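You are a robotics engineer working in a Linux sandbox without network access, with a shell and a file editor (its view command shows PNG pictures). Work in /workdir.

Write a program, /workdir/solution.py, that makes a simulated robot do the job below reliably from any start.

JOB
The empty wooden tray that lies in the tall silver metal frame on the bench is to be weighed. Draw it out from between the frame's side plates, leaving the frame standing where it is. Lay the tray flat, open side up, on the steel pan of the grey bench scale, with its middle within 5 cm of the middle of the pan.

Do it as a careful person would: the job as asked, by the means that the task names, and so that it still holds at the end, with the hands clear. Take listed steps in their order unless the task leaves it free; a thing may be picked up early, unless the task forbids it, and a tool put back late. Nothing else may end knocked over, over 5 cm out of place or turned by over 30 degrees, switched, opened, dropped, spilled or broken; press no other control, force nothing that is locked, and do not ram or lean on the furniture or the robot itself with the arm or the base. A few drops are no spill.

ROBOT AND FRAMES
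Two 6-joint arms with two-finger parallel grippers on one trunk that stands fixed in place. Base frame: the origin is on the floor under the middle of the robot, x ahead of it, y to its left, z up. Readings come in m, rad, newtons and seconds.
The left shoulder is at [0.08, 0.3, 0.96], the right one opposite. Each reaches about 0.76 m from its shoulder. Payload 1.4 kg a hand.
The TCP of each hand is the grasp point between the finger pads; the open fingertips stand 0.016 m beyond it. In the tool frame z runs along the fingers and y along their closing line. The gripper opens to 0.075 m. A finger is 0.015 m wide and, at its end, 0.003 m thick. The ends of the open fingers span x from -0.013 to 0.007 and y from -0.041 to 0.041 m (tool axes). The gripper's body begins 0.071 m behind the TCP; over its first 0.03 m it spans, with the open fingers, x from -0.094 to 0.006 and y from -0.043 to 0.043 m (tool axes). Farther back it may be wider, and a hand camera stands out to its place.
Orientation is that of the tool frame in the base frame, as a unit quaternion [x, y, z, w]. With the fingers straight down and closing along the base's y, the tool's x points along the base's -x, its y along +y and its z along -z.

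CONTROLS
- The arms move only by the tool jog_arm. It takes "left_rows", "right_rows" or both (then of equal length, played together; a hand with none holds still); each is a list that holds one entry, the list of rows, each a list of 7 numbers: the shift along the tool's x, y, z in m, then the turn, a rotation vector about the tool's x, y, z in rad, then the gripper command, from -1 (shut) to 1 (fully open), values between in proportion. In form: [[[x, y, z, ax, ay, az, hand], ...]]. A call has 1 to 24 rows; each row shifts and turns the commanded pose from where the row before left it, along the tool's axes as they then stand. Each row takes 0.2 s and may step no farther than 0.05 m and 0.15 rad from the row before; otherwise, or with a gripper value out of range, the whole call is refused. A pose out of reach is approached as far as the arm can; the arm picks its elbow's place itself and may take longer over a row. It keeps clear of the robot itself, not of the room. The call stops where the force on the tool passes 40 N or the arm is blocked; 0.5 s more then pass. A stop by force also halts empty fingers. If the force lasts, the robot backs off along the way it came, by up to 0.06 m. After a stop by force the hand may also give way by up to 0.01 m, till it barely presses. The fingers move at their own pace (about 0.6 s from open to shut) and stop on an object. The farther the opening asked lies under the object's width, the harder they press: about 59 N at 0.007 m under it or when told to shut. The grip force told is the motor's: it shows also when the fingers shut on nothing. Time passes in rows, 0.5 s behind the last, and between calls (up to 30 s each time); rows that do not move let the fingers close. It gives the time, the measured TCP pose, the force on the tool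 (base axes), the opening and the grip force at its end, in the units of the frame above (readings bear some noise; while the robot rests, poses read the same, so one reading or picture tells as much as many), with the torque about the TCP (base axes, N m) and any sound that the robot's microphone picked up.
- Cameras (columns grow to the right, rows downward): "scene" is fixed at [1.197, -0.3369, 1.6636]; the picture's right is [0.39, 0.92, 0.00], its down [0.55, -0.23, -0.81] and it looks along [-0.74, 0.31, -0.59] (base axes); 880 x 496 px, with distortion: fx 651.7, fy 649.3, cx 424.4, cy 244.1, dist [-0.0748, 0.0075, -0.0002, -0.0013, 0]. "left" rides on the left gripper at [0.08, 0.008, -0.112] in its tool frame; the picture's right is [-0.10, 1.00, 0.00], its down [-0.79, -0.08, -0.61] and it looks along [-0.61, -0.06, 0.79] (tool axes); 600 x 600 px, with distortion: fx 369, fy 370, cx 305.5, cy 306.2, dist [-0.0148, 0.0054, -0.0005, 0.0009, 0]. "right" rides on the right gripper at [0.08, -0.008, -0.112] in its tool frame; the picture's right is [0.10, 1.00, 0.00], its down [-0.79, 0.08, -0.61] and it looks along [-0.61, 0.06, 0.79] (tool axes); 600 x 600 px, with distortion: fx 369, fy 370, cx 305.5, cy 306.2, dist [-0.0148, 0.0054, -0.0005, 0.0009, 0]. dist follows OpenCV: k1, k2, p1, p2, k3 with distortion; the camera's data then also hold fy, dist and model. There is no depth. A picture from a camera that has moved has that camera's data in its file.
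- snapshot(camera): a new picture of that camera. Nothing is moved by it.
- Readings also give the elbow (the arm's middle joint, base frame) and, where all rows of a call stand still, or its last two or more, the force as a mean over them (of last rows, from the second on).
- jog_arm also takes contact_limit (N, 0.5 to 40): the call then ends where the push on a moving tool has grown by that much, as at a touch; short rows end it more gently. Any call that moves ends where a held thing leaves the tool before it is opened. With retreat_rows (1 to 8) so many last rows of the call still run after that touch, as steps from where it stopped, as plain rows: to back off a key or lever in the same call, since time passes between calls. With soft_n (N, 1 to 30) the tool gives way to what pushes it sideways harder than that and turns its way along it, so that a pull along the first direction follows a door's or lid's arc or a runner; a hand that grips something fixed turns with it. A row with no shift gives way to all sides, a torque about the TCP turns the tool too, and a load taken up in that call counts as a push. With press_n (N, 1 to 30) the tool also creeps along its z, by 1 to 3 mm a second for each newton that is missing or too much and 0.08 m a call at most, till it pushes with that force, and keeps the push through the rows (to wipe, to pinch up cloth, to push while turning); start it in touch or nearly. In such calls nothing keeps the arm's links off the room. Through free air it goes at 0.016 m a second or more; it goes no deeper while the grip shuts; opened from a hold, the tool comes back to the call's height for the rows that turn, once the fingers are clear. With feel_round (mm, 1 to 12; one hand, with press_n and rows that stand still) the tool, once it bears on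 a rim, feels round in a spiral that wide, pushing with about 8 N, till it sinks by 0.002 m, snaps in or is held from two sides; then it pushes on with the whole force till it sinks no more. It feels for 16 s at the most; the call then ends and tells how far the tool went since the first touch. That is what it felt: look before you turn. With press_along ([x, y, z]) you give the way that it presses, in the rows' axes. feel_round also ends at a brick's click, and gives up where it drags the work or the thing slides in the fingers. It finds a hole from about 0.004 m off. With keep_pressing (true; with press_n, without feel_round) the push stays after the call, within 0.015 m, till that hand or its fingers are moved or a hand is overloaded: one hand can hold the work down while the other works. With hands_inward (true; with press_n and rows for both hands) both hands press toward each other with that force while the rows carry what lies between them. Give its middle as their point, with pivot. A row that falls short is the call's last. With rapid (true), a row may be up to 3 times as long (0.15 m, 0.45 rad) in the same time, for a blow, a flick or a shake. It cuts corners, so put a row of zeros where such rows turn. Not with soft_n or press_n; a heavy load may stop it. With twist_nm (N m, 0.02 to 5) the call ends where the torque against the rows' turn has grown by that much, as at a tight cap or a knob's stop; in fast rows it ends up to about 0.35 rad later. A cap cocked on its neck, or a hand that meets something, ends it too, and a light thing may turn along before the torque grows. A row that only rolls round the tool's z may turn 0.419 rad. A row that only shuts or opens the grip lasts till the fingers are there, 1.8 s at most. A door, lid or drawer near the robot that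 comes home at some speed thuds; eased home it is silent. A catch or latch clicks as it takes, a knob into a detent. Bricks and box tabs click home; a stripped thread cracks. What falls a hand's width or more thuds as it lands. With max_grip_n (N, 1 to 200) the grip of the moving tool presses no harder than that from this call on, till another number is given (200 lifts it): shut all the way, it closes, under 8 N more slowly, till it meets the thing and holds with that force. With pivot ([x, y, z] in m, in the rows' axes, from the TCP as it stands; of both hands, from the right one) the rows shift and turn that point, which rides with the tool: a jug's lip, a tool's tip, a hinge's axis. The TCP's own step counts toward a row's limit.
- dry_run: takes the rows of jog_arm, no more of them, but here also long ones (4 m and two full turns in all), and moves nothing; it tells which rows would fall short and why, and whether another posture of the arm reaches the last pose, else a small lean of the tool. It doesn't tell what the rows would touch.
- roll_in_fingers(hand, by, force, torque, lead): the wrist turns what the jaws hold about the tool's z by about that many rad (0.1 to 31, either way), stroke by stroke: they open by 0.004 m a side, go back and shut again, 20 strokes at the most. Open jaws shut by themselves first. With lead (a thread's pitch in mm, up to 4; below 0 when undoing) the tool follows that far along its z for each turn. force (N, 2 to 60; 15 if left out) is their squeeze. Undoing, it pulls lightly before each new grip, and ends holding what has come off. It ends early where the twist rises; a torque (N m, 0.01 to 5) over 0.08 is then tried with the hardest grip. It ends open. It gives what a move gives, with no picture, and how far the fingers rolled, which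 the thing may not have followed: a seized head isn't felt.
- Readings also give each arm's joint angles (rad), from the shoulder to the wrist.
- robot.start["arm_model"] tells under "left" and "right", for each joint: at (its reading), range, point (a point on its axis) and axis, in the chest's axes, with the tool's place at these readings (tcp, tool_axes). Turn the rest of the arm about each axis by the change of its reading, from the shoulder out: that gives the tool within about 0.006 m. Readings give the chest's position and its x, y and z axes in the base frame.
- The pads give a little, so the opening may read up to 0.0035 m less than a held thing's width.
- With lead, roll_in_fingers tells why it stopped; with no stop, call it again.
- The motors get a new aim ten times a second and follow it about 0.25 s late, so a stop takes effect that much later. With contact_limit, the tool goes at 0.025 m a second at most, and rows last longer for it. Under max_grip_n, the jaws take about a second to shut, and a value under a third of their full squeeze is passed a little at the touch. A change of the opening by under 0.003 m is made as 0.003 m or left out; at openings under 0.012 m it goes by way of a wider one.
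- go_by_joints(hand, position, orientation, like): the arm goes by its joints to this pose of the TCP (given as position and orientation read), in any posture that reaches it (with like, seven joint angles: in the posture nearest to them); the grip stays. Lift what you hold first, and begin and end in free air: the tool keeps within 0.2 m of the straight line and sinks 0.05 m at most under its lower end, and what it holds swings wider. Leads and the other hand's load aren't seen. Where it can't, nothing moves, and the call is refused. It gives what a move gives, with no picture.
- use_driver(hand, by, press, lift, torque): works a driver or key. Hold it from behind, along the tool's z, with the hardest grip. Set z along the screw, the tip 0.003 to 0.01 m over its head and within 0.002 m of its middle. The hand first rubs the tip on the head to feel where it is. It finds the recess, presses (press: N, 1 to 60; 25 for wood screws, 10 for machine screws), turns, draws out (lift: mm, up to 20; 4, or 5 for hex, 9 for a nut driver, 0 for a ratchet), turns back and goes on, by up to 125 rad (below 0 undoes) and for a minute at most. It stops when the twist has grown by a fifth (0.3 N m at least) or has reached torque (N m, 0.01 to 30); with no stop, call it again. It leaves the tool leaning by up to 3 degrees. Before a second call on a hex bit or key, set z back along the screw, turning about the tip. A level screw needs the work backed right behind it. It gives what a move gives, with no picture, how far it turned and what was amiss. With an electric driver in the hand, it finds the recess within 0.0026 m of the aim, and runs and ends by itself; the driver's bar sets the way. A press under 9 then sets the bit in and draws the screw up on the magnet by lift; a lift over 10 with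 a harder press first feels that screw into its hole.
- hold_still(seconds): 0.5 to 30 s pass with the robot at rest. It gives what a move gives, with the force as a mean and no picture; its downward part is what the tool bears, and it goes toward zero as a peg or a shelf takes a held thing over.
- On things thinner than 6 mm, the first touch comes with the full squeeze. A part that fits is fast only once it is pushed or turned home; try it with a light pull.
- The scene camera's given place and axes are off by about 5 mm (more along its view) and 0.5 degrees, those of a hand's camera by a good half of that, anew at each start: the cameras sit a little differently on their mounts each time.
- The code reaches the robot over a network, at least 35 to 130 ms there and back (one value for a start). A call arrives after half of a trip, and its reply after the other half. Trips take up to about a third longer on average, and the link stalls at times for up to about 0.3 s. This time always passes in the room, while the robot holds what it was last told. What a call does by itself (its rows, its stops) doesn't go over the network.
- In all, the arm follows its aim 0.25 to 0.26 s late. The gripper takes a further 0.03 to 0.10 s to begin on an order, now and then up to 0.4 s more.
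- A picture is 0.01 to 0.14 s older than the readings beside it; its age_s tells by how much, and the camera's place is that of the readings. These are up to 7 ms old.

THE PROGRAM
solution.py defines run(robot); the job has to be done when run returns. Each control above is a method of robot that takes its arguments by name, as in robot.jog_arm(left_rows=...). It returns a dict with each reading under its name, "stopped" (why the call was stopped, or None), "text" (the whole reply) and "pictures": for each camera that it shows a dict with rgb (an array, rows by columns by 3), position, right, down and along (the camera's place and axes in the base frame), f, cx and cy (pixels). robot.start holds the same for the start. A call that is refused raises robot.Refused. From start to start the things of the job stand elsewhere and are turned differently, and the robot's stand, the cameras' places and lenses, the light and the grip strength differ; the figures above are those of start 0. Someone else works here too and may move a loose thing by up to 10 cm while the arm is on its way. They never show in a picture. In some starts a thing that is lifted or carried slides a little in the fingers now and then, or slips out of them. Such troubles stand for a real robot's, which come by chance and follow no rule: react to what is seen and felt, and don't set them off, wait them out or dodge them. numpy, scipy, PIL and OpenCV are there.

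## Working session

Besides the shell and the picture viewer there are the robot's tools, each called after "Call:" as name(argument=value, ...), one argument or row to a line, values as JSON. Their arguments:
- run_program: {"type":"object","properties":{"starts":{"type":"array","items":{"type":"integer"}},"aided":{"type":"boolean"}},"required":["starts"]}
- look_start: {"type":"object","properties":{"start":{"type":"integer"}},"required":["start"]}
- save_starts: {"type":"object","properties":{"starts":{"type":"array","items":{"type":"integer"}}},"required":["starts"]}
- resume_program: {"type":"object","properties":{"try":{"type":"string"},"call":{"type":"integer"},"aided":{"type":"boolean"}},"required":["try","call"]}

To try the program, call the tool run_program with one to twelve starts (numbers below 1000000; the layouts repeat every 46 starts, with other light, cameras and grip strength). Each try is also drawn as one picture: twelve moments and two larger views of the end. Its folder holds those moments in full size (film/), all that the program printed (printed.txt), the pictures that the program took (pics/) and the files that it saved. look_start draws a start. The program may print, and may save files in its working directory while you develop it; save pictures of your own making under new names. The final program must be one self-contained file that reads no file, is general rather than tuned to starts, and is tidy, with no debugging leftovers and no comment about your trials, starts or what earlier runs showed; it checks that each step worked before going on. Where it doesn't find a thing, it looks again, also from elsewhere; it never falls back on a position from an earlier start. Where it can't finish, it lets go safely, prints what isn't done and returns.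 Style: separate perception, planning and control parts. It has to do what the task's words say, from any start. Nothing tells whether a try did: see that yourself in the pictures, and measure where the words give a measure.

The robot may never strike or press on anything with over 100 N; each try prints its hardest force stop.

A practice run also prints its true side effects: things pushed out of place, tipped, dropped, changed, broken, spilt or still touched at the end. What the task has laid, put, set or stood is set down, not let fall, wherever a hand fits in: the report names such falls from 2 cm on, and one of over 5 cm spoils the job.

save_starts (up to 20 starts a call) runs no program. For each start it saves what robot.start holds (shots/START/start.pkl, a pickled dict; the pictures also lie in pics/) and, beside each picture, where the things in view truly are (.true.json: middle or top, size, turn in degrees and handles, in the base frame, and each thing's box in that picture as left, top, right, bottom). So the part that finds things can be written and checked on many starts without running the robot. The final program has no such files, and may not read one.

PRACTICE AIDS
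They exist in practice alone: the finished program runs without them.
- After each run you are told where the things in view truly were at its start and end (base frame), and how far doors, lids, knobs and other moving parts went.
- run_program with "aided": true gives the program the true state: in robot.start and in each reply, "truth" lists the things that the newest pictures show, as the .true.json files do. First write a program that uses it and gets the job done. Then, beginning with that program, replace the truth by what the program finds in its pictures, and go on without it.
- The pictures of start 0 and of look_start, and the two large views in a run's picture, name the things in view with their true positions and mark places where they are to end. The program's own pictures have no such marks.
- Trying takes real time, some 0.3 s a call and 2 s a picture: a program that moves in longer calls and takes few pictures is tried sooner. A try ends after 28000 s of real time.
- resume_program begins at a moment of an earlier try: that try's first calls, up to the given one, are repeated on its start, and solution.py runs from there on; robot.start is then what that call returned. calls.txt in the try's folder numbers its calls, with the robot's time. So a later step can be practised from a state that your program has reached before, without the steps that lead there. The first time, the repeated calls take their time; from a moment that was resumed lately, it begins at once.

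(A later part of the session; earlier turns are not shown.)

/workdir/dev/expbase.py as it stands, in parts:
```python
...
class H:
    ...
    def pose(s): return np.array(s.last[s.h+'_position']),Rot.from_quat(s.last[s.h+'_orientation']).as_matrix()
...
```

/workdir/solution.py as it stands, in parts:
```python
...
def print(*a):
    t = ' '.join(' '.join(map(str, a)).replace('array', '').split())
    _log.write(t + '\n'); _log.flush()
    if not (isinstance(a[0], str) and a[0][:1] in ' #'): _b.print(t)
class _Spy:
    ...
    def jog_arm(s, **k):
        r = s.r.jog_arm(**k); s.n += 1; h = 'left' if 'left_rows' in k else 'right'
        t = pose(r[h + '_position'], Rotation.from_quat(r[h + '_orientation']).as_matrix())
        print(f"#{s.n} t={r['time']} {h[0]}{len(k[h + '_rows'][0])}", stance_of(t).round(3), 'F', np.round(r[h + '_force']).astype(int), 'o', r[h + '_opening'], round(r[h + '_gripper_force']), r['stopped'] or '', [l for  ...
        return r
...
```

Call:
run_program(
  starts=[2,3,4,5,6,7,8,11,12,15,26,25],
  aided=true,
)

```text
start 2: the program ran to its end; ended at 86 s after 44 calls; force stops 0; side effects: empty tray tipped; empty tray on the floor; empty tray was dropped, not set down; empty tray doesn't lie flat; picture: runs/013_start2/film.png
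truly, at the start (base frame, m): empty wooden tray middle [0.518, -0.03, 0.897], turned -90.0 degrees; bench scale pan top [0.574, 0.3, 0.98], turned -90.0 degrees; bench scale tare button middle [0.382, 0.24, 0.932], slid to -0.0 (shut 0.0, open 0.002); brass cartridge middle [0.58, -0.31, 0.893], turned 3.0 degrees; bench scale middle [0.551, 0.3, 1.054], turned -90.0 degrees; right bench drawer middle [0.549, -0.2, 0.752], slid to 0.0 (shut 0.0, open 0.36); brass cartridge middle [0.602, -0.31, 0.893], turned 3.0 degrees; brass cartridge middle [0.623, -0.31, 0.893], turned 3.0 degrees; brass cartridge middle [0.645, -0.31, 0.893], turned 3.0 degrees; brass cartridge middle [0.602, -0.51, 0.893], turned 3.0 degrees; brass cartridge middle [0.58, -0.51, 0.893], turned 3.0 degrees; brass cartridge middle [0.666, -0.31, 0.893], turned 3.0 degrees; part-filled wooden tray middle [0.688, -0.31, 0.893], turned -90.0 degrees; brass cartridge middle [0.645, -0.51, 0.893], turned 3.0 degrees; brass cartridge middle [0.623, -0.51, 0.893], turned 3.0 degrees; brass cartridge middle [0.71, -0.31, 0.893], turned 3.0 degrees
truly, at the end (base frame, m): empty wooden tray middle [0.328, -0.028, 0.04], turned -83.0 degrees; bench scale pan top [0.574, 0.3, 0.98], turned -90.0 degrees; bench scale tare button middle [0.382, 0.24, 0.932], slid to -0.0 (shut 0.0, open 0.002); brass cartridge middle [0.58, -0.51, 0.893], turned 3.0 degrees; brass cartridge middle [0.602, -0.51, 0.893], turned 3.0 degrees; brass cartridge middle [0.623, -0.51, 0.893], turned 3.0 degrees; brass cartridge middle [0.58, -0.31, 0.893], turned 3.0 degrees; bench scale middle [0.551, 0.3, 1.054], turned -90.0 degrees; brass cartridge middle [0.645, -0.51, 0.893], turned 3.0 degrees
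truly, parts that move: bench scale tare button slides from 0 (shut) to 2 (open) mm: -0 at the start, -0 to -0 on the way, -0 at the end; right bench drawer slides from 0 (shut) to 360 (open) mm: 0 at the start, 0 to 0 on the way, 0 at the end
Setback: the tray slipped out of the fingers.
Setback: the frame, the scale or the tray is not to be found.
Setback: the frame, the scale or the tray is not to be found.
Setback: the frame, the scale or the tray is not to be found.
Setback: the frame, the scale or the tray is not to be found.
Setback: the frame, the scale or the tray is not to be found.
Not done: the tray does not lie on the middle of the pan.

start 3: the program ran to its end; ended at 94 s after 60 calls; force stops 0; side effects: none; picture: runs/013_start3/film.png
truly, at the start (base frame, m): empty wooden tray middle [0.481, 0.02, 0.897], turned -90.0 degrees; bench scale pan top [0.541, 0.35, 0.985], turned -90.0 degrees; bench scale tare button middle [0.347, 0.29, 0.944], slid to -0.0 (shut 0.0, open 0.002); brass cartridge middle [0.543, -0.26, 0.893], turned 3.0 degrees; brass cartridge middle [0.565, -0.26, 0.893], turned 3.0 degrees; right bench drawer middle [0.499, -0.15, 0.752], slid to 0.0 (shut 0.0, open 0.36); brass cartridge middle [0.586, -0.26, 0.893], turned 3.0 degrees; brass cartridge middle [0.565, -0.46, 0.893], turned 3.0 degrees; brass cartridge middle [0.543, -0.46, 0.893], turned 3.0 degrees; brass cartridge middle [0.608, -0.26, 0.893], turned 3.0 degrees; brass cartridge middle [0.629, -0.26, 0.893], turned 3.0 degrees; bench scale middle [0.521, 0.35, 1.06], turned -90.0 degrees; brass cartridge middle [0.586, -0.46, 0.893], turned 3.0 degrees; brass cartridge middle [0.608, -0.46, 0.893], turned 3.0 degrees; part-filled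 wooden tray middle [0.651, -0.26, 0.893], turned -90.0 degrees; brass cartridge middle [0.673, -0.26, 0.893], turned 3.0 degrees
truly, at the end (base frame, m): empty wooden tray middle [0.534, 0.347, 0.998], turned -91.0 degrees; bench scale pan top [0.541, 0.35, 0.985], turned -90.0 degrees; bench scale tare button middle [0.347, 0.29, 0.944], slid to -0.0 (shut 0.0, open 0.002); bench scale middle [0.521, 0.35, 1.06], turned -90.0 degrees; brass cartridge middle [0.543, -0.46, 0.893], turned 3.0 degrees; brass cartridge middle [0.565, -0.46, 0.893], turned 3.0 degrees; brass cartridge middle [0.586, -0.46, 0.893], turned 3.0 degrees; brass cartridge middle [0.608, -0.46, 0.893], turned 3.0 degrees; brass cartridge middle [0.629, -0.46, 0.893], turned 3.0 degrees; brass cartridge middle [0.543, -0.26, 0.893], turned 3.0 degrees
truly, parts that move: bench scale tare button slides from 0 (shut) to 2 (open) mm: -0 at the start, -0 to -0 on the way, -0 at the end; right bench drawer slides from 0 (shut) to 360 (open) mm: 0 at the start, 0 to 0 on the way, 0 at the end
Done: the tray lies on the pan.

start 4: the program ran to its end; ended at 87 s after 49 calls; force stops 0; side effects: empty tray tipped; empty tray on the floor; empty tray was dropped, not set down; empty tray doesn't lie flat; picture: runs/013_start4/film.png
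truly, at the start (base frame, m): empty wooden tray middle [0.517, 0.07, 0.897], turned -90.0 degrees; bench scale tare button middle [0.381, 0.34, 0.932], slid to -0.0 (shut 0.0, open 0.002); brass cartridge middle [0.579, -0.41, 0.893], turned 3.0 degrees; brass cartridge middle [0.601, -0.41, 0.893], turned 3.0 degrees; brass cartridge middle [0.622, -0.41, 0.893], turned 3.0 degrees; right bench drawer middle [0.549, -0.1, 0.752], slid to 0.0 (shut 0.0, open 0.36); brass cartridge middle [0.644, -0.41, 0.893], turned 3.0 degrees; bench scale middle [0.55, 0.4, 1.054], turned -90.0 degrees; brass cartridge middle [0.665, -0.41, 0.893], turned 3.0 degrees; part-filled wooden tray middle [0.687, -0.21, 0.893], turned -90.0 degrees; full wooden tray middle [0.687, -0.41, 0.893], turned -90.0 degrees
truly, at the end (base frame, m): empty wooden tray middle [0.312, 0.068, 0.041], turned -89.0 degrees; bench scale tare button middle [0.381, 0.34, 0.932], slid to -0.0 (shut 0.0, open 0.002); bench scale middle [0.55, 0.4, 1.054], turned -90.0 degrees; brass cartridge middle [0.579, -0.41, 0.893], turned 3.0 degrees; brass cartridge middle [0.601, -0.41, 0.893], turned 3.0 degrees; brass cartridge middle [0.622, -0.41, 0.893], turned 3.0 degrees; brass cartridge middle [0.644, -0.41, 0.893], turned 3.0 degrees
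truly, parts that move: bench scale tare button slides from 0 (shut) to 2 (open) mm: -0 at the start, -0 to -0 on the way, -0 at the end; right bench drawer slides from 0 (shut) to 360 (open) mm: 0 at the start, 0 to 0 on the way, 0 at the end
Setback: the tray slipped out of the fingers.
Setback: the frame, the scale or the tray is not to be found.
Setback: the frame, the scale or the tray is not to be found.
Setback: the frame, the scale or the tray is not to be found.
Setback: the frame, the scale or the tray is not to be found.
Setback: the frame, the scale or the tray is not to be found.
Not done: the tray does not lie on the middle of the pan.

start 5: the program ran to its end; ended at 97 s after 64 calls; force stops 0; side effects: none; picture: runs/013_start5/film.png
truly, at the start (base frame, m): empty wooden tray middle [0.58, -0.275, 0.897], turned -90.0 degrees; bench scale pan top [0.64, 0.055, 0.985], turned -90.0 degrees; left bench drawer middle [0.449, 0.4, 0.752], slid to 0.0 (shut 0.0, open 0.36); right bench drawer middle [0.449, -0.5, 0.752], slid to 0.0 (shut 0.0, open 0.36); metal frame middle [0.58, -0.275, 1.045], turned -90.0 degrees; bench scale middle [0.62, 0.055, 1.06], turned -90.0 degrees; brass cartridge middle [0.642, -0.555, 0.893], turned 3.0 degrees
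truly, at the end (base frame, m): empty wooden tray middle [0.644, 0.05, 0.998], turned -70.0 degrees; bench scale pan top [0.64, 0.055, 0.985], turned -90.0 degrees; right bench drawer middle [0.449, -0.5, 0.752], slid to 0.0 (shut 0.0, open 0.36); left bench drawer middle [0.449, 0.4, 0.752], slid to 0.0 (shut 0.0, open 0.36); brass cartridge middle [0.642, -0.555, 0.893], turned 3.0 degrees; metal frame middle [0.58, -0.275, 1.045], turned -90.0 degrees; brass cartridge middle [0.664, -0.555, 0.893], turned 3.0 degrees
truly, parts that move: left bench drawer slides from 0 (shut) to 360 (open) mm: 0 at the start, 0 to 0 on the way, 0 at the end; right bench drawer slides from 0 (shut) to 360 (open) mm: 0 at the start, 0 to 0 on the way, 0 at the end; bench scale tare button slides from 0 (shut) to 2 (open) mm: -0 at the start, -0 to -0 on the way, -0 at the end
Done: the tray lies on the pan.

start 6: the program ran to its end; ended at 93 s after 62 calls; force stops 0; side effects: none; picture: runs/013_start6/film.png
truly, at the start (base frame, m): empty wooden tray middle [0.498, 0.02, 0.897], turned -90.0 degrees; bench scale pan top [0.558, 0.35, 0.985], turned -90.0 degrees; bench scale tare button middle [0.364, 0.29, 0.944], slid to -0.0 (shut 0.0, open 0.002); brass cartridge middle [0.56, -0.26, 0.893], turned 3.0 degrees; right bench drawer middle [0.499, -0.15, 0.752], slid to 0.0 (shut 0.0, open 0.36); brass cartridge middle [0.582, -0.26, 0.893], turned 3.0 degrees; brass cartridge middle [0.603, -0.26, 0.893], turned 3.0 degrees; brass cartridge middle [0.582, -0.46, 0.893], turned 3.0 degrees; brass cartridge middle [0.625, -0.26, 0.893], turned 3.0 degrees; brass cartridge middle [0.646, -0.26, 0.893], turned 3.0 degrees; bench scale middle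 [0.538, 0.35, 1.06], turned -90.0 degrees; brass cartridge middle [0.603, -0.46, 0.893], turned 3.0 degrees; brass cartridge middle [0.625, -0.46, 0.893], turned 3.0 degrees; part-filled wooden tray middle [0.668, -0.26, 0.893], turned -90.0 degrees; brass cartridge middle [0.646, -0.46, 0.893], turned 3.0 degrees; brass cartridge middle [0.668, -0.46, 0.893], turned 3.0 degrees
truly, at the end (base frame, m): empty wooden tray middle [0.556, 0.349, 0.998], turned -89.0 degrees; bench scale pan top [0.558, 0.35, 0.985], turned -90.0 degrees; bench scale middle [0.538, 0.35, 1.06], turned -90.0 degrees; brass cartridge middle [0.56, -0.46, 0.893], turned 3.0 degrees; brass cartridge middle [0.582, -0.46, 0.893], turned 3.0 degrees; brass cartridge middle [0.603, -0.46, 0.893], turned 3.0 degrees; brass cartridge middle [0.625, -0.46, 0.893], turned 3.0 degrees; brass cartridge middle [0.56, -0.26, 0.893], turned 3.0 degrees; brass cartridge middle [0.646, -0.46, 0.893], turned 3.0 degrees
truly, parts that move: bench scale tare button slides from 0 (shut) to 2 (open) mm: -0 at the start, -0 to -0 on the way, -0 at the end; right bench drawer slides from 0 (shut) to 360 (open) mm: 0 at the start, 0 to 0 on the way, 0 at the end
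Done: the tray lies on the pan.

start 7: the program ran to its end; ended at 98 s after 62 calls; force stops 0; side effects: none; picture: runs/013_start7/film.png
truly, at the start (base frame, m): empty wooden tray middle [0.614, -0.13, 0.897], turned -90.0 degrees; bench scale pan top [0.674, 0.2, 0.985], turned -90.0 degrees; bench scale tare button middle [0.48, 0.14, 0.944], slid to -0.0 (shut 0.0, open 0.002); right bench drawer middle [0.449, -0.3, 0.752], slid to 0.0 (shut 0.0, open 0.36); bench scale middle [0.654, 0.2, 1.06], turned -90.0 degrees; left bench drawer middle [0.449, 0.6, 0.752], slid to 0.0 (shut 0.0, open 0.36)
truly, at the end (base frame, m): empty wooden tray middle [0.661, 0.195, 0.998], turned -92.0 degrees; bench scale pan top [0.674, 0.2, 0.985], turned -90.0 degrees; right bench drawer middle [0.449, -0.3, 0.752], slid to 0.0 (shut 0.0, open 0.36)
truly, parts that move: bench scale tare button slides from 0 (shut) to 2 (open) mm: -0 at the start, -0 to -0 on the way, -0 at the end; right bench drawer slides from 0 (shut) to 360 (open) mm: 0 at the start, 0 to 0 on the way, 0 at the end; left bench drawer slides from 0 (shut) to 360 (open) mm: 0 at the start, 0 to 0 on the way, 0 at the end
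Done: the tray lies on the pan.

start 8: the program ran to its end; ended at 99 s after 70 calls; force stops 0; side effects: none; picture: runs/013_start8/film.png
truly, at the start (base frame, m): empty wooden tray middle [0.555, -0.18, 0.897], turned -90.0 degrees; bench scale pan top [0.615, 0.15, 0.985], turned -90.0 degrees; right bench drawer middle [0.499, -0.35, 0.752], slid to 0.0 (shut 0.0, open 0.36); left bench drawer middle [0.499, 0.55, 0.752], slid to 0.0 (shut 0.0, open 0.36); bench scale middle [0.595, 0.15, 1.06], turned -90.0 degrees; brass cartridge middle [0.617, -0.46, 0.893], turned 3.0 degrees; brass cartridge middle [0.639, -0.46, 0.893], turned 3.0 degrees; metal frame middle [0.555, -0.18, 1.045], turned -90.0 degrees; brass cartridge middle [0.66, -0.46, 0.893], turned 3.0 degrees; brass cartridge middle [0.682, -0.46, 0.893], turned 3.0 degrees; brass cartridge middle [0.703, -0.46, 0.893], turned 3.0 degrees; part-filled wooden tray middle [0.725, -0.46, 0.893], turned -90.0 degrees
truly, at the end (base frame, m): empty wooden tray middle [0.606, 0.139, 0.998], turned -91.0 degrees; bench scale pan top [0.615, 0.15, 0.985], turned -90.0 degrees; brass cartridge middle [0.617, -0.46, 0.893], turned 3.0 degrees; brass cartridge middle [0.639, -0.46, 0.893], turned 3.0 degrees; brass cartridge middle [0.617, -0.66, 0.893], turned 3.0 degrees; right bench drawer middle [0.499, -0.35, 0.752], slid to 0.0 (shut 0.0, open 0.36); brass cartridge middle [0.639, -0.66, 0.893], turned 3.0 degrees
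truly, parts that move: right bench drawer slides from 0 (shut) to 360 (open) mm: 0 at the start, 0 to 0 on the way, 0 at the end; left bench drawer slides from 0 (shut) to 360 (open) mm: 0 at the start, 0 to 0 on the way, 0 at the end; bench scale tare button slides from 0 (shut) to 2 (open) mm: -0 at the start, -0 to -0 on the way, -0 at the end
Done: the tray lies on the pan.

start 11: the program ran to its end; ended at 97 s after 61 calls; force stops 0; side effects: none; picture: runs/013_start11/film.png
truly, at the start (base frame, m): empty wooden tray middle [0.479, -0.13, 0.897], turned -90.0 degrees; bench scale pan top [0.539, 0.2, 0.985], turned -90.0 degrees; bench scale tare button middle [0.345, 0.14, 0.944], slid to -0.0 (shut 0.0, open 0.002); bench scale middle [0.519, 0.2, 1.06], turned -90.0 degrees; brass cartridge middle [0.541, -0.41, 0.893], turned 3.0 degrees; brass cartridge middle [0.563, -0.41, 0.893], turned 3.0 degrees; brass cartridge middle [0.563, -0.61, 0.893], turned 3.0 degrees; brass cartridge middle [0.584, -0.41, 0.893], turned 3.0 degrees; right bench drawer middle [0.449, -0.3, 0.752], slid to 0.0 (shut 0.0, open 0.36); brass cartridge middle [0.606, -0.41, 0.893], turned 3.0 degrees; brass cartridge middle [0.627, -0.41, 0.893], turned 3.0 degrees; metal frame middle [0.479, -0.13, 1.045], turned -90.0 degrees; left bench drawer middle [0.449, 0.6, 0.752], slid to 0.0 (shut 0.0, open 0.36); part-filled wooden tray middle [0.649, -0.41, 0.893], turned -90.0 degrees
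truly, at the end (base frame, m): empty wooden tray middle [0.536, 0.201, 0.998], turned -91.0 degrees; bench scale pan top [0.539, 0.2, 0.985], turned -90.0 degrees; brass cartridge middle [0.541, -0.61, 0.893], turned 3.0 degrees; brass cartridge middle [0.541, -0.41, 0.893], turned 3.0 degrees; left bench drawer middle [0.449, 0.6, 0.752], slid to 0.0 (shut 0.0, open 0.36); brass cartridge middle [0.563, -0.61, 0.893], turned 3.0 degrees; brass cartridge middle [0.563, -0.41, 0.893], turned 3.0 degrees; brass cartridge middle [0.584, -0.61, 0.893], turned 3.0 degrees; brass cartridge middle [0.584, -0.41, 0.893], turned 3.0 degrees; brass cartridge middle [0.606, -0.61, 0.893], turned 3.0 degrees; bench scale tare button middle [0.345, 0.14, 0.944], slid to -0.0 (shut 0.0, open 0.002); brass cartridge middle [0.606, -0.41, 0.893], turned 3.0 degrees; brass cartridge middle [0.627, -0.61, 0.893], turned 3.0 degrees; brass cartridge middle [0.627, -0.41, 0.893], turned 3.0 degrees
truly, parts that move: bench scale tare button slides from 0 (shut) to 2 (open) mm: -0 at the start, -0 to -0 on the way, -0 at the end; right bench drawer slides from 0 (shut) to 360 (open) mm: 0 at the start, 0 to 0 on the way, 0 at the end; left bench drawer slides from 0 (shut) to 360 (open) mm: 0 at the start, 0 to 0 on the way, 0 at the end
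Done: the tray lies on the pan.

start 12: the program ran to its end; ended at 99 s after 67 calls; force stops 0; side effects: none; picture: runs/013_start12/film.png
truly, at the start (base frame, m): empty wooden tray middle [0.587, -0.13, 0.897], turned -90.0 degrees; bench scale pan top [0.647, 0.2, 0.985], turned -90.0 degrees; bench scale tare button middle [0.453, 0.14, 0.944], slid to -0.0 (shut 0.0, open 0.002); right bench drawer middle [0.549, -0.3, 0.752], slid to 0.0 (shut 0.0, open 0.36); bench scale middle [0.627, 0.2, 1.06], turned -90.0 degrees; brass cartridge middle [0.649, -0.41, 0.893], turned 3.0 degrees; brass cartridge middle [0.671, -0.41, 0.893], turned 3.0 degrees; brass cartridge middle [0.692, -0.41, 0.893], turned 3.0 degrees; metal frame middle [0.587, -0.13, 1.045], turned -90.0 degrees; left bench drawer middle [0.549, 0.6, 0.752], slid to 0.0 (shut 0.0, open 0.36); brass cartridge middle [0.714, -0.41, 0.893], turned 3.0 degrees; brass cartridge middle [0.735, -0.41, 0.893], turned 3.0 degrees
truly, at the end (base frame, m): empty wooden tray middle [0.643, 0.193, 0.998], turned -89.0 degrees; bench scale pan top [0.647, 0.2, 0.985], turned -90.0 degrees
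truly, parts that move: bench scale tare button slides from 0 (shut) to 2 (open) mm: -0 at the start, -0 to -0 on the way, -0 at the end; right bench drawer slides from 0 (shut) to 360 (open) mm: 0 at the start, 0 to 0 on the way, 0 at the end; left bench drawer slides from 0 (shut) to 360 (open) mm: 0 at the start, 0 to 0 on the way, 0 at the end
Done: the tray lies on the pan.

start 15: the program ran to its end; ended at 157 s after 107 calls; force stops 0; side effects: none; picture: runs/013_start15/film.png
truly, at the start (base frame, m): empty wooden tray middle [0.605, -0.18, 0.897], turned -90.0 degrees; bench scale pan top [0.665, 0.15, 0.985], turned -90.0 degrees; right bench drawer middle [0.599, -0.35, 0.752], slid to 0.0 (shut 0.0, open 0.36); bench scale tare button middle [0.471, 0.09, 0.944], slid to -0.0 (shut 0.0, open 0.002); brass cartridge middle [0.667, -0.46, 0.893], turned 3.0 degrees; brass cartridge middle [0.689, -0.46, 0.893], turned 3.0 degrees; metal frame middle [0.605, -0.18, 1.045], turned -90.0 degrees; brass cartridge middle [0.71, -0.46, 0.893], turned 3.0 degrees; brass cartridge middle [0.732, -0.46, 0.893], turned 3.0 degrees; bench scale middle [0.645, 0.15, 1.06], turned -90.0 degrees; brass cartridge middle [0.753, -0.46, 0.893], turned 3.0 degrees; left bench drawer middle [0.599, 0.55, 0.752], slid to 0.0 (shut 0.0, open 0.36); part-filled wooden tray middle [0.775, -0.46, 0.893], turned -90.0 degrees; brass cartridge middle [0.797, -0.46, 0.893], turned 3.0 degrees
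truly, at the end (base frame, m): empty wooden tray middle [0.662, 0.145, 0.998], turned -90.0 degrees; bench scale pan top [0.665, 0.15, 0.985], turned -90.0 degrees
truly, parts that move: right bench drawer slides from 0 (shut) to 360 (open) mm: 0 at the start, 0 to 0 on the way, 0 at the end; bench scale tare button slides from 0 (shut) to 2 (open) mm: -0 at the start, -0 to -0 on the way, -0 at the end; left bench drawer slides from 0 (shut) to 360 (open) mm: 0 at the start, 0 to 0 on the way, 0 at the end
Done: the tray lies on the pan.

start 26: the program ran to its end; ended at 90 s after 59 calls; force stops 0; side effects: none; picture: runs/013_start26/film.png
truly, at the start (base frame, m): empty wooden tray middle [0.463, -0.08, 0.897], turned -90.0 degrees; bench scale pan top [0.523, 0.25, 0.985], turned -90.0 degrees; bench scale tare button middle [0.329, 0.19, 0.944], slid to -0.0 (shut 0.0, open 0.002); bench scale middle [0.503, 0.25, 1.06], turned -90.0 degrees; brass cartridge middle [0.525, -0.36, 0.893], turned 3.0 degrees; brass cartridge middle [0.525, -0.56, 0.893], turned 3.0 degrees; brass cartridge middle [0.547, -0.56, 0.893], turned 3.0 degrees; brass cartridge middle [0.547, -0.36, 0.893], turned 3.0 degrees; brass cartridge middle [0.568, -0.36, 0.893], turned 3.0 degrees; brass cartridge middle [0.568, -0.56, 0.893], turned 3.0 degrees; brass cartridge middle [0.59, -0.56, 0.893], turned 3.0 degrees; brass cartridge middle [0.59, -0.36, 0.893], turned 3.0 degrees; brass cartridge middle [0.611, -0.36, 0.893], turned 3.0 degrees; right bench drawer middle [0.449, -0.25, 0.752], slid to 0.0 (shut 0.0, open 0.36); brass cartridge middle [0.611, -0.56, 0.893], turned 3.0 degrees; metal frame middle [0.463, -0.08, 1.045], turned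 -90.0 degrees
truly, at the end (base frame, m): empty wooden tray middle [0.503, 0.252, 0.998], turned -80.0 degrees; bench scale pan top [0.523, 0.25, 0.985], turned -90.0 degrees; brass cartridge middle [0.525, -0.56, 0.893], turned 3.0 degrees; brass cartridge middle [0.547, -0.56, 0.893], turned 3.0 degrees; brass cartridge middle [0.525, -0.36, 0.893], turned 3.0 degrees; brass cartridge middle [0.568, -0.56, 0.893], turned 3.0 degrees; bench scale tare button middle [0.329, 0.19, 0.944], slid to -0.0 (shut 0.0, open 0.002); brass cartridge middle [0.547, -0.36, 0.893], turned 3.0 degrees; brass cartridge middle [0.568, -0.36, 0.893], turned 3.0 degrees; brass cartridge middle [0.59, -0.56, 0.893], turned 3.0 degrees; left bench drawer middle [0.449, 0.65, 0.752], slid to 0.0 (shut 0.0, open 0.36); brass cartridge middle [0.611, -0.56, 0.893], turned 3.0 degrees; bench scale middle [0.503, 0.25, 1.06], turned -90.0 degrees; brass cartridge middle [0.59, -0.36, 0.893], turned 3.0 degrees; brass cartridge middle [0.611, -0.36, 0.893], turned 3.0 degrees; brass cartridge middle [0.633, -0.56, 0.893], turned 3.0 degrees
truly, parts that move: bench scale tare button slides from 0 (shut) to 2 (open) mm: -0 at the start, -0 to -0 on the way, -0 at the end; right bench drawer slides from 0 (shut) to 360 (open) mm: 0 at the start, 0 to 0 on the way, 0 at the end; left bench drawer slides from 0 (shut) to 360 (open) mm: 0 at the start, 0 to 0 on the way, 0 at the end
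Done: the tray lies on the pan.

start 25: the program ran to its end; ended at 92 s after 59 calls; force stops 0; side effects: none; picture: runs/013_start25/film.png
truly, at the start (base frame, m): empty wooden tray middle [0.508, 0.07, 0.897], turned -90.0 degrees; bench scale pan top [0.564, 0.4, 0.979], turned -90.0 degrees; brass cartridge middle [0.57, -0.21, 0.893], turned 3.0 degrees; brass cartridge middle [0.57, -0.41, 0.893], turned 3.0 degrees; brass cartridge middle [0.592, -0.41, 0.893], turned 3.0 degrees; brass cartridge middle [0.592, -0.21, 0.893], turned 3.0 degrees; brass cartridge middle [0.613, -0.21, 0.893], turned 3.0 degrees; brass cartridge middle [0.613, -0.41, 0.893], turned 3.0 degrees; right bench drawer middle [0.549, -0.1, 0.752], slid to 0.0 (shut 0.0, open 0.36); brass cartridge middle [0.635, -0.41, 0.893], turned 3.0 degrees; bench scale middle [0.541, 0.4, 1.054], turned -90.0 degrees; brass cartridge middle [0.635, -0.21, 0.893], turned 3.0 degrees; brass cartridge middle [0.656, -0.21, 0.893], turned 3.0 degrees; brass cartridge middle [0.656, -0.41, 0.893], turned 3.0 degrees; part-filled wooden tray middle [0.678, -0.21, 0.893], turned -90.0 degrees; full wooden tray middle [0.678, -0.41, 0.893], turned -90.0 degrees
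truly, at the end (base frame, m): empty wooden tray middle [0.562, 0.396, 0.993], turned -87.0 degrees; bench scale pan top [0.564, 0.4, 0.979], turned -90.0 degrees; bench scale middle [0.541, 0.4, 1.054], turned -90.0 degrees; brass cartridge middle [0.57, -0.41, 0.893], turned 3.0 degrees; brass cartridge middle [0.592, -0.41, 0.893], turned 3.0 degrees; brass cartridge middle [0.613, -0.41, 0.893], turned 3.0 degrees; brass cartridge middle [0.635, -0.41, 0.893], turned 3.0 degrees
truly, parts that move: right bench drawer slides from 0 (shut) to 360 (open) mm: 0 at the start, 0 to 0 on the way, 0 at the end
Done: the tray lies on the pan.
```

```bash
cd /workdir/runs; for s in 2 4; do echo "=== $s"; cut -c1-170 013_start$s/dbg.txt | grep -v "route\|tray fit" | awk '/plan/{f=1} f' | sed -n 12,36p; done; echo; for d in 013_start*; do echo $d $(grep -c . $d/dbg.txt) $(grep "sight" $d/dbg.txt | tail -3 | tr -d '()[]' | sed 's/sight/|/'); done; grep -H "o 0.00[4-9]\|o 0.00[0-9]* [0-2]\?[0-9]$" 013_*/dbg.txt | cut -c1-150
```

```text
=== 2
sight 0.98 170 (([-112.9, 72.9, 46.6]), ([ -0.1, -49.5, -0.7]))
#21 t=43.6 l4 [ 0.426 0.045 0.902 -0.02 0.797] F [-1 0 2] o 0.034 0
#22 t=44.5 l1 [ 0.424 0.049 0.897 -0.012 0.79 ] F [ 1 -4 1] o 0.034 0
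#23 snap left tray [0.518, -0.03, 0.897] -90.0 0
sight 0.91 168 (([-100.2, 70.1, 7.3]), ([ 0.1, -48.9, 0.1]))
#24 t=46.7 l4 [ 0.425 0.05 0.896 -0.01 0.79 ] F [ 1 -2 2] o 0.0035 58
#25 t=48.2 l4 [ 0.4 0.05 0.897 -0.009 0.793] F [ 5 -3 0] o 0.0035 58
#26 snap scene tray [0.494, -0.029, 0.898] -89.0 0
frame moved [-0. -0.]
#27 t=50.8 l5 [ 0.35 0.049 0.899 -0.011 0.789] F [ 2 0 -2] o 0.0035 58
#28 t=52.4 l5 [ 0.306 0.053 0.9 -0.009 0.791] F [ 2 -2 -1] o 0.0035 58
#29 snap scene tray [0.399, -0.029, 0.898] -90.0 0
frame moved [-0.4 -0.6]
#30 t=55.0 l5 [ 0.261 0.051 0.901 -0.01 0.798] F [ 2 -3 0] o 0.0035 58
#31 t=56.7 l5 [ 0.215 0.047 0.899 -0.009 0.781] F [ 1 0 -1] o 0.0 44 stopped in row 5 (left hand): the held thing left the tool; the commanded pose is now the measured on
#32 t=58.3 l4 [ 0.216 0.047 0.898 -0.008 0.781] F [ 0 0 -1] o 0.034 0
#33 t=59.7 l4 [ 0.212 0.05 0.928 -0.012 0.778] F [ 1 0 -3] o 0.034 0
#34 t=60.6 l1 [ 0.212 0.048 0.934 -0.004 0.78 ] F [ 0 -5 0] o 0.034 0
#35 t=62.5 l6 [ 0.164 0.047 0.961 -0.009 0.778] F [ 2 4 -1] o 0.034 0
#36 t=64.2 l4 [0.226 0.141 0.97 0.175 0.725] F [-2 -4 3] o 0.034 0
#37 t=66.1 l6 [0.238 0.3 1.017 0.462 0.465] F [-2 -1 -3] o 0.034 0
#38 t=67.9 l5 [0.246 0.437 1.048 0.626 0.479] F [-1 1 1] o 0.034 0
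#39 t=69.3 l4 [0.253 0.528 1.062 0.854 0.439] F [-2 -4 -3] o 0.034 0
Setback: the tray slipped out of the fingers.
#40 snap scene tray [0.328, -0.028, 0.04] -83.0 169
=== 4
sight 0.96 179 (([-113.2, -76.5, 45.7]), ([ 0.7, -49. , -0. ]))
#21 t=40.7 l4 [ 0.424 0.006 0.903 -0.007 0.801] F [ 0 -1 2] o 0.0335 0
#22 t=41.5 l1 [ 0.424 0.005 0.899 -0.008 0.8 ] F [ 3 -3 1] o 0.0335 0
#23 snap left tray [0.517, 0.07, 0.897] -90.0 0
sight 0.94 164 (([-98.3, -68.8, 8.3]), ([ -0. , -48.7, 0.2]))
#24 t=43.8 l4 [ 0.424 0.006 0.899 -0.007 0.8 ] F [-1 1 1] o 0.0036 53
#25 t=45.2 l4 [ 0.4 0.002 0.898 -0.009 0.806] F [ 4 -3 1] o 0.0036 53
#26 snap scene tray [0.494, 0.072, 0.898] -90.0 1
frame moved [ 0.2 -0.7]
#27 t=47.8 l6 [ 0.347 0.006 0.899 -0.01 0.795] F [ 4 -4 -1] o 0.0036 53
#28 t=49.4 l5 [ 0.303 0.006 0.9 -0.01 0.786] F [ 2 -4 -2] o 0.0036 53
#29 snap scene tray [0.399, 0.074, 0.898] -90.0 0
frame moved [0. 0.5]
#30 t=51.8 l5 [ 0.257 0.007 0.901 -0.004 0.784] F [ 2 -3 -1] o 0.0036 53
#31 t=53.4 l5 [ 0.211 0.005 0.899 -0.007 0.786] F [ 2 -1 -2] o 0.0036 52
#32 snap scene tray [0.309, 0.07, 0.895] -91.0 2
frame moved [0.1 1. ]
#33 t=55.0 l1 [ 0.212 0.006 0.899 -0.007 0.791] F [ 1 -3 -2] o 0.0036 53
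#34 t=55.8 l1 [ 0.213 0.006 0.9 -0.006 0.793] F [ 0 -5 -3] o 0.0036 53
#35 t=57.5 l4 [ 0.217 0.008 0.932 -0.005 0.825] F [0 0 0] o 0.0 41 stopped in row 4 (left hand): the held thing left the tool; the commanded pose is now the measured one 
#36 t=59.0 l4 [ 0.218 0.008 0.932 -0.005 0.825] F [0 0 1] o 0.0341 0
#37 t=60.4 l4 [ 0.214 0.009 0.961 -0.007 0.821] F [ 0 0 -2] o 0.0341 0
#38 t=61.2 l1 [ 0.213 0.008 0.967 -0.006 0.824] F [ 0 -3 0] o 0.0341 0
#39 t=63.0 l6 [ 0.168 0.009 0.995 -0.005 0.824] F [ 2 4 -2] o 0.0341 0
#40 t=63.8 l1 [ 0.167 0.008 0.992 -0.003 0.83 ] F [ 0 1 -1] o 0.0341 0

013_start11 90 | 0.84 140 -98.4, 71.3, 10.1, -0.1, -52.1, -0. | 0.97 123 -102. , 71.1, 10.5, 0.3, -50.4, 0.3 | 0.99 136 -103.4, 71.5, 10.7, 0.3, -50.3, 0.4
013_start12 98 | 0.89 159 -101. , 70.6, 8.6, -0. , -48.8, 0. | 0.96 125 -103.8, 71.8, 8.4, 0.2, -48.7, -0. | 1.0 137 -105.1, 71.4, 8.5, 0.3, -48.7, 0.5
013_start15 154 | 0.5 83 1.2, 73.1, 9.2, -0.1, -52.6, 0.5 | 0.93 109 1.4, 69.4, 10.9, -0.2, -51.8, 0.3 | 0.96 113 1.4, 70.1, 10.7, -0.1, -51.7, 0.4
013_start2 85 | 0.82 183 -175.6, 63.4, 95.7, -1.5, -52.3, 2.6 | 0.98 170 -112.9, 72.9, 46.6, -0.1, -49.5, -0.7 | 0.91 168 -100.2, 70.1, 7.3, 0.1, -48.9, 0.1
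013_start25 88 | 0.96 167 -100.6, -70.7, 7.8, 0.3, -48.5, -0. | 1.0 137 -102.6, -70. , 2.9, 0.5, -49.9, 0.8 | 0.93 128 -101.4, -68.8, 2. , -0.3, -49.4, 0.4
013_start26 88 | 0.91 91 -95.7, -70.2, 8.5, 0.3, -54.7, 0. | 0.96 39 -98.3, -74.6, 7.4, 0.3, -53.9, 0.1 | 0.98 39 -99. , -74.4, 7.7, 0.3, -53.9, 0.2
013_start3 89 | 0.93 126 -100.4, 73. , 6.3, -0.2, -48.8, -0.1 | 0.95 105 -102.6, 75.7, 6.1, 0. , -48.8, 0.3 | 0.97 135 -103.5, 75.7, 5.4, -0.6, -50.9, -0.
013_start4 91 | 0.76 156 -170.8, -73.9, 99.1, 0.9, -53.1, 0.3 | 0.96 179 -113.2, -76.5, 45.7, 0.7, -49. , -0. | 0.94 164 -98.3, -68.8, 8.3, -0. , -48.7, 0.2
013_start5 93 | 0.92 171 -98.4, 70.1, 8.6, -0.1, -52.5, -0.1 | 0.9 119 -98.2, 70.2, 18. , -0.4, -54.9, -0.2 | 0.95 140 -100.6, 70.4, 18.3, 0. , -54.9, 0.7
013_start6 91 | 0.91 178 -101.8, 70. , 11.7, -0.4, -49.4, 0.2 | 0.96 131 -105.2, 73.9, 10.9, -0.1, -49.4, -0.1 | 1.0 145 -105.7, 74.5, 11.3, -0. , -49.5, 0.2
013_start7 91 | 0.91 171 -100.6, 68.9, 10.4, -0.4, -49.1, 0.4 | 0.84 113 -100.4, 71.8, 9.7, -0.2, -49.1, -0.3 | 0.98 146 -103.1, 72.2, 9.4, -0.4, -52.4, -0.2
013_start8 101 | 0.93 146 -98.3, 72.6, 8.1, 0.5, -49.4, 0.1 | 0.92 119 -105.4, 73.6, 8.8, -0.6, -49.1, -1.9 | 1.0 143 -104.7, 72.9, 6.8, -1.1, -51.4, -1.4
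013_start5/dbg.txt:#28 t=50.7 r5 [ 0.371 -0.204 0.898 -0.087 0.868] F [2 1 0] o 0.0043 1
```

View /workdir/runs/013_start2/film.png

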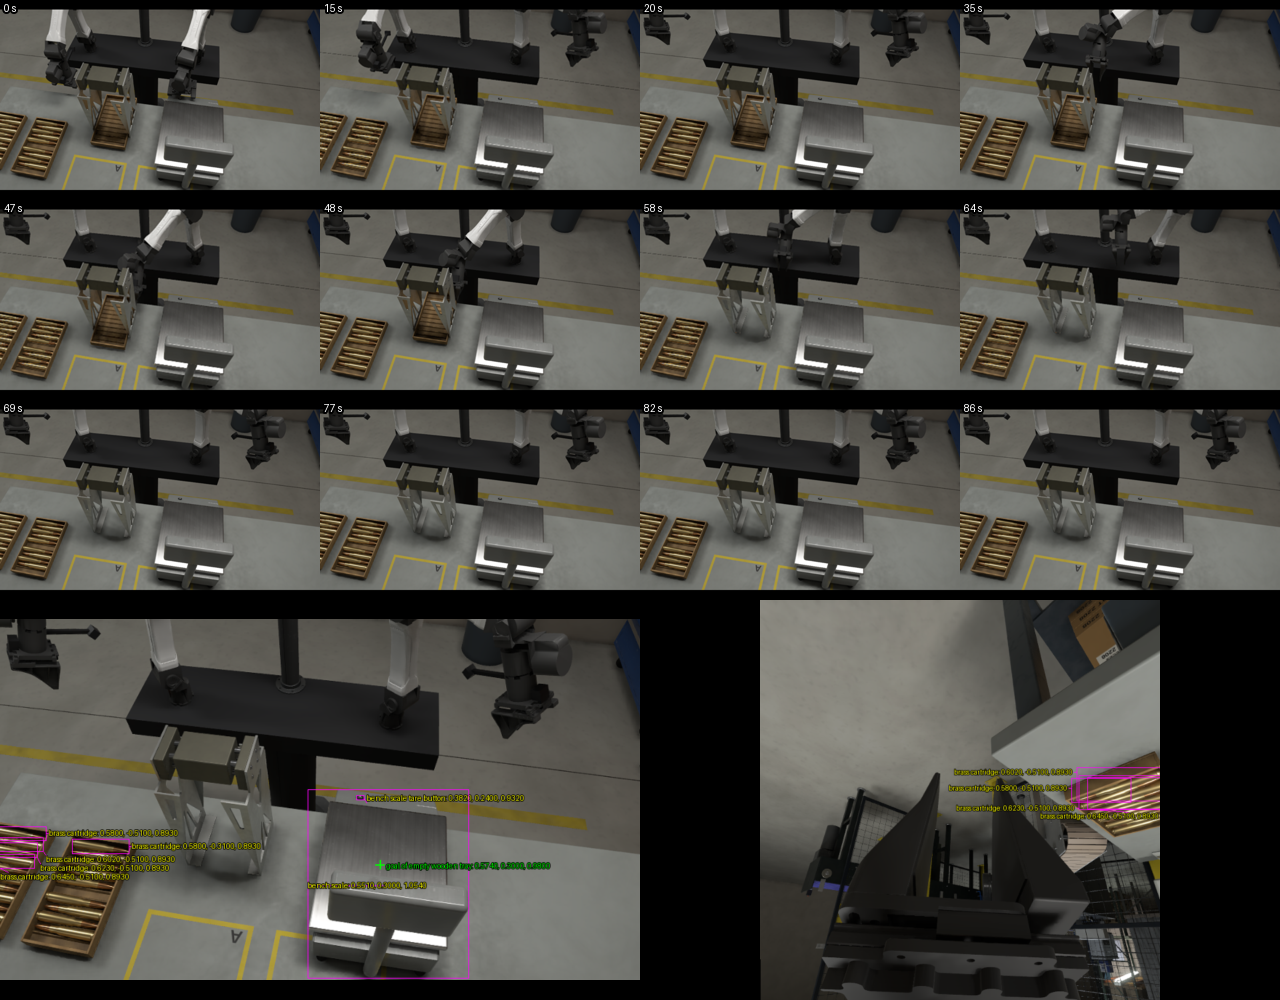

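```bash
cd /workdir/runs; cut -c1-150 013_start5/dbg.txt | grep -v "route\|tray fit" | sed -n 25,40p; sed -n 28,42p 013_start5/calls.txt; echo; sed -n 34,46p 013_start4/calls.txt; grep -c . 013_start4/calls.txt; cat ../dev/expbase.py | head -40; cut -c1-150 013_start15/dbg.txt | grep "plan\|from pan"
```

```text
#21 t=41.7 r4 [ 0.495 -0.204 0.905 -0.089 0.883] F [-3 0 2] o 0.0341 0
#22 t=42.7 r2 [ 0.491 -0.206 0.894 -0.092 0.874] F [1 1 2] o 0.0341 0
#23 snap right tray [0.58, -0.275, 0.897] -90.0 0
sight 0.92 171 (([-98.4, 70.1, 8.6]), ([ -0.1, -52.5, -0.1]))
#24 t=45.0 r4 [ 0.491 -0.206 0.894 -0.09 0.876] F [1 0 1] o 0.0036 58
#25 t=46.4 r4 [ 0.466 -0.205 0.894 -0.089 0.881] F [5 0 1] o 0.0036 59
#26 snap scene tray [0.555, -0.276, 0.898] -91.0 0
frame moved [ 0.1 -0.3]
#27 t=49.1 r5 [ 0.415 -0.205 0.896 -0.088 0.872] F [ 5 1 -2] o 0.0036 59
#28 t=50.7 r5 [ 0.371 -0.204 0.898 -0.087 0.868] F [2 1 0] o 0.0043 1
#29 snap scene tray [0.459, -0.274, 0.896] -91.0 1
frame moved [ 0.3 -0.3]
#30 t=53.5 r5 [ 0.328 -0.203 0.898 -0.082 0.872] F [6 1 1] o 0.0036 59
#31 t=55.1 r5 [ 0.285 -0.203 0.899 -0.094 0.881] F [ 3 -2 0] o 0.0036 59
#32 snap scene tray [0.371, -0.27, 0.895] -91.0 1
frame moved [-0.2 0.1]
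28 50.7 s jog_arm
29 50.8 s snapshot
30 53.5 s jog_arm
31 55.1 s jog_arm
32 55.2 s snapshot
33 57.0 s jog_arm
34 58.4 s jog_arm
35 59.6 s jog_arm
36 59.7 s snapshot
37 60.3 s snapshot
38 63.6 s jog_arm
39 65.2 s jog_arm
40 68.0 s jog_arm
41 70.0 s jog_arm
42 70.1 s snapshot

34 55.8 s jog_arm
35 57.5 s jog_arm
36 59.0 s jog_arm
37 60.4 s jog_arm
38 61.2 s jog_arm
39 63.0 s jog_arm
40 63.8 s jog_arm
41 65.6 s jog_arm
42 67.8 s jog_arm
43 68.8 s jog_arm
44 70.6 s jog_arm
45 70.7 s snapshot
46 74.7 s snapshot
49
import pickle, numpy as np, cv2
from scipy.spatial.transform import Rotation as Rot
def rx(a): return Rot.from_rotvec([a,0,0]).as_matrix()
def ry(a): return Rot.from_rotvec([0,a,0]).as_matrix()
def rz(a): return Rot.from_rotvec([0,0,a]).as_matrix()
DOWN=np.diag([-1.,1,-1]); D=np.radians
np.set_printoptions(precision=4,suppress=True,linewidth=160)
LOG=[]
class H:
    def __init__(s,robot,hand): s.r=robot;s.h=hand;s.last=robot.start;s.g=1.0
    def pose(s): return np.array(s.last[s.h+'_position']),Rot.from_quat(s.last[s.h+'_orientation']).as_matrix()
    def step(s,p,R,lin=0.03,ang=0.12,**kw):
        p0,R0=s.pose(); w=Rot.from_matrix(R0.T@R).as_rotvec()
        n=int(max(1,np.ceil(np.linalg.norm(p-p0)/lin),np.ceil(np.linalg.norm(w)/ang)))
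        rows=[list(map(float,np.r_[(R0@Rot.from_rotvec(w*i/n).as_matrix()).T@(p-p0)/n,w/n,s.g])) for i in range(n)]
        for i in range(0,n,24):
            s.last=s.r.jog_arm(**{s.h+'_rows':[rows[i:i+24]]},**kw)
            if s.last['stopped']: print('STOP',s.last['stopped']);break
        p1,R1=s.pose()
        print('t',s.last['time'],'err mm',(p1-p)*1e3,'deg',np.degrees(Rot.from_matrix(R1@R.T).as_rotvec()),'F',s.last[s.h+'_force'],'M',s.last[s.h+'_moment'],'open',s.last[s.h+'_opening'],list(s.last['pictures']))
    def go(s,p,R,n=2,**kw):
        for _ in range(n): s.step(np.array(p,float),R,**kw)
    def grip(s,g,**kw):
        s.g=g; s.last=s.r.jog_arm(**{s.h+'_rows':[[[0,0,0,0,0,0,g]]*4]},**kw); print("grip",s.last[s.h+"_opening"],s.last[s.h+"_gripper_force"])
    def snap(s,c=None,tag=''):
        r=s.r.snapshot(camera=c or s.h); LOG.append((tag,c or s.h,r,s.last)); pickle.dump(LOG,open('log.pkl','wb'))
        print('snap',tag,[ (t['centre'],t['yaw'],t['tilt']) for t in r.get('truth',[]) if t['name'] in('empty wooden tray','metal frame')]); return r
tray from pan -0.067 -0.328 -0.088
plan left [-0.1 0.07 0.01 -0. 0.908] [-0.008 0. ] 0.0
tray from pan -0.017 0.056 0.013
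plan left [ 0. 0.07 0.01 -0. 0.908] [-0.008 0. ] 0.0
tray from pan -0.007 0.0 0.013
```

```bash
cd /workdir/dev; cut -c1-150 ../runs/013_start15/dbg.txt | grep -v "tray fit" | awk '/plan/{n++} n==1' | sed -n 7,60p
cat expbase.py > ../solution.py; cat >> ../solution.py <<'EOF'
def run(robot):
    h=H(robot,'right'); h.g=-1.0
    p,R=h.pose()
    r=robot.dry_run(right_rows=[[[0,0,0,0,0,0,-1]]]); print([k for k in r])
    d=R.T@np.array([-0.045,0,0.002])/5
    r=robot.jog_arm(right_rows=[[[*map(float,d),0,0,0,-1.0]]*5])
    for i in range(10):
        print(r['time'],r['right_opening'],r['right_gripper_force'],r['right_position'])
        r=robot.hold_still(seconds=0.5)
EOF
```

```text
#16 snap scene tray [0.605, -0.18, 0.897] -90.0 0
#17 snap left tray [0.605, -0.18, 0.897] -90.0 0
sight 0.78 176 (([-171.1, 71.5, 86.1]), ([ 5.1, -51.8, -3.7]))
#18 t=42.0 l4 [ 0.49 -0.114 0.952 0.026 0.929] F [-4 6 0] o 0.0335 0
#19 t=42.8 l1 [ 0.492 -0.114 0.945 0.024 0.916] F [-4 6 0] o 0.0335 0
#20 snap left tray [0.605, -0.18, 0.897] -90.0 0
sight 0.84 149 (([-113. , 70.6, 40.3]), ([ -0.5, -51.8, -0.7]))
#21 t=44.8 l4 [ 0.507 -0.114 0.918 0.036 0.916] F [-6 8 0] o 0.0335 0
#22 t=45.6 l1 [ 0.507 -0.115 0.915 0.035 0.918] F [ 1 -2 2] o 0.0335 0
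#23 snap left tray [0.605, -0.18, 0.897] -90.0 0
sight 0.81 156 (([-94.4, 70. , 8.6]), ([ -0.3, -52.2, 0.1]))
#24 t=47.0 l1 [ 0.505 -0.115 0.915 0.039 0.921] F [ 5 -7 2] o 0.0335 0
#25 t=47.8 l1 [ 0.504 -0.114 0.915 0.045 0.927] F [ 6 -6 2] o 0.0335 0
#26 snap left tray [0.605, -0.18, 0.897] -90.0 0
sight 0.86 76 (([-98.2, 73.4, 8.8]), ([ 0.1, -52.5, 0.7]))
#27 t=49.9 l4 [ 0.504 -0.116 0.915 0.042 0.924] F [ 4 -5 2] o 0.0035 54
#28 t=51.4 l4 [ 0.476 -0.115 0.915 0.043 0.922] F [ 1 1 -1] o 0.0035 54
#29 snap scene tray [0.579, -0.176, 0.897] -90.0 0
frame moved [-0.2 -0. ]
#30 t=54.0 l5 [ 0.428 -0.116 0.915 0.047 0.916] F [ 4 -6 0] o 0.0035 54
#31 t=55.6 l5 [ 0.384 -0.115 0.915 0.038 0.911] F [ 4 -6 -1] o 0.0035 54
#32 snap scene tray [0.487, -0.175, 0.898] -90.0 0
frame moved [-0. 0.1]
#33 t=58.1 l5 [ 0.341 -0.116 0.914 0.039 0.915] F [ 4 -9 -1] o 0.0035 54
#34 t=59.7 l5 [ 0.295 -0.114 0.913 0.034 0.904] F [ 3 -5 -2] o 0.0035 54
#35 snap scene tray [0.399, -0.175, 0.895] -90.0 1
frame moved [-0.2 0.1]
#36 t=61.4 l1 [ 0.296 -0.112 0.913 0.034 0.908] F [ 1 -9 -2] o 0.0035 54
#37 t=62.2 l1 [ 0.297 -0.113 0.914 0.04 0.913] F [ 0 3 -4] o 0.0035 53
#38 t=63.6 l4 [ 0.296 -0.113 0.946 0.039 0.912] F [ 1 0 -4] o 0.0035 54
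#39 snap left tray [0.399, -0.174, 0.925] -90.0 2
sight 0.91 133 (([-100.8, 69.8, 8.6]), ([ -0.9, -52.1, -0. ]))
#40 snap scene tray [0.399, -0.174, 0.925] -90.0 2
route 0.019 [([ 0.268, -0.058, 0.983, -0.185, 0.932]), ([ 0.287, 0.084, 1.06 , -0.236, 0.967]), ([ 0.339, 0.138, 1.081, -0.116, 0.941]), ([0.531, 0.21
#41 t=67.1 l4 [ 0.269 -0.064 0.996 -0.154 0.995] F [ 1 -5 -2] o 0.0035 54
#42 t=69.6 l9 [ 0.283 0.081 1.064 -0.209 1.005] F [ 0 0 -3] o 0.0035 54
#43 t=71.2 l5 [ 0.336 0.136 1.084 -0.087 0.944] F [-4 2 -8] o 0.0038 54
#44 t=74.0 l11 [0.538 0.205 1.075 0.026 0.963] F [-8 0 -4] o 0.0035 54
#45 snap left tray [0.628, 0.13, 1.035] -90.0 15
sight 1.0 144 (([-99.5, 66.9, 7.1]), ([ -0.5, -51.7, 1.1]))
#46 snap scene tray [0.628, 0.13, 1.035] -90.0 15
#47 t=76.8 l3 [0.538 0.206 1.074 0.027 0.96 ] F [-4 1 2] o 0.0035 54
#48 t=78.4 l5 [0.561 0.208 1.033 0.045 0.934] F [-2 -1 2] o 0.0038 54
#49 t=79.4 l2 [0.562 0.208 1.028 0.044 0.936] F [ 0 -1 4] o 0.0035 54
#50 t=80.4 l2 [0.562 0.209 1.02 0.043 0.936] F [ 0 -1 3] o 0.0035 54
#51 t=81.4 l2 [0.562 0.209 1.02 0.044 0.945] F [ 2 -2 8] o 0.0035 54
#52 t=82.4 l2 [0.562 0.208 1.02 0.041 0.959] F [ 0 -1 9] o 0.0035 53
#53 t=83.4 l2 [0.565 0.208 1.019 0.043 0.978] F [ 0 -1 10] o 0.0035 54
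borne [ 0. 5.4 12.9 13.2 13.8 14.1] [0.0, -1.4, 10.1]
#54 t=84.6 l3 [0.564 0.209 1.02 0.046 0.959] F [-8 0 0] o 0.0035 54
#55 t=86.2 l4 [0.561 0.211 1.013 0.059 0.929] F [-5 0 0] o 0.0335 0
#56 t=87.6 l4 [0.554 0.212 1.034 0.065 0.884] F [-4 1 -3] o 0.0335 0
#57 t=88.7 l2 [0.557 0.212 1.04 0.066 0.904] F [ 2 0 -1] o 0.0335 0
#58 t=90.6 l6 [0.517 0.209 1.08 0.053 0.952] F [4 0 2] o 0.0335 0
```

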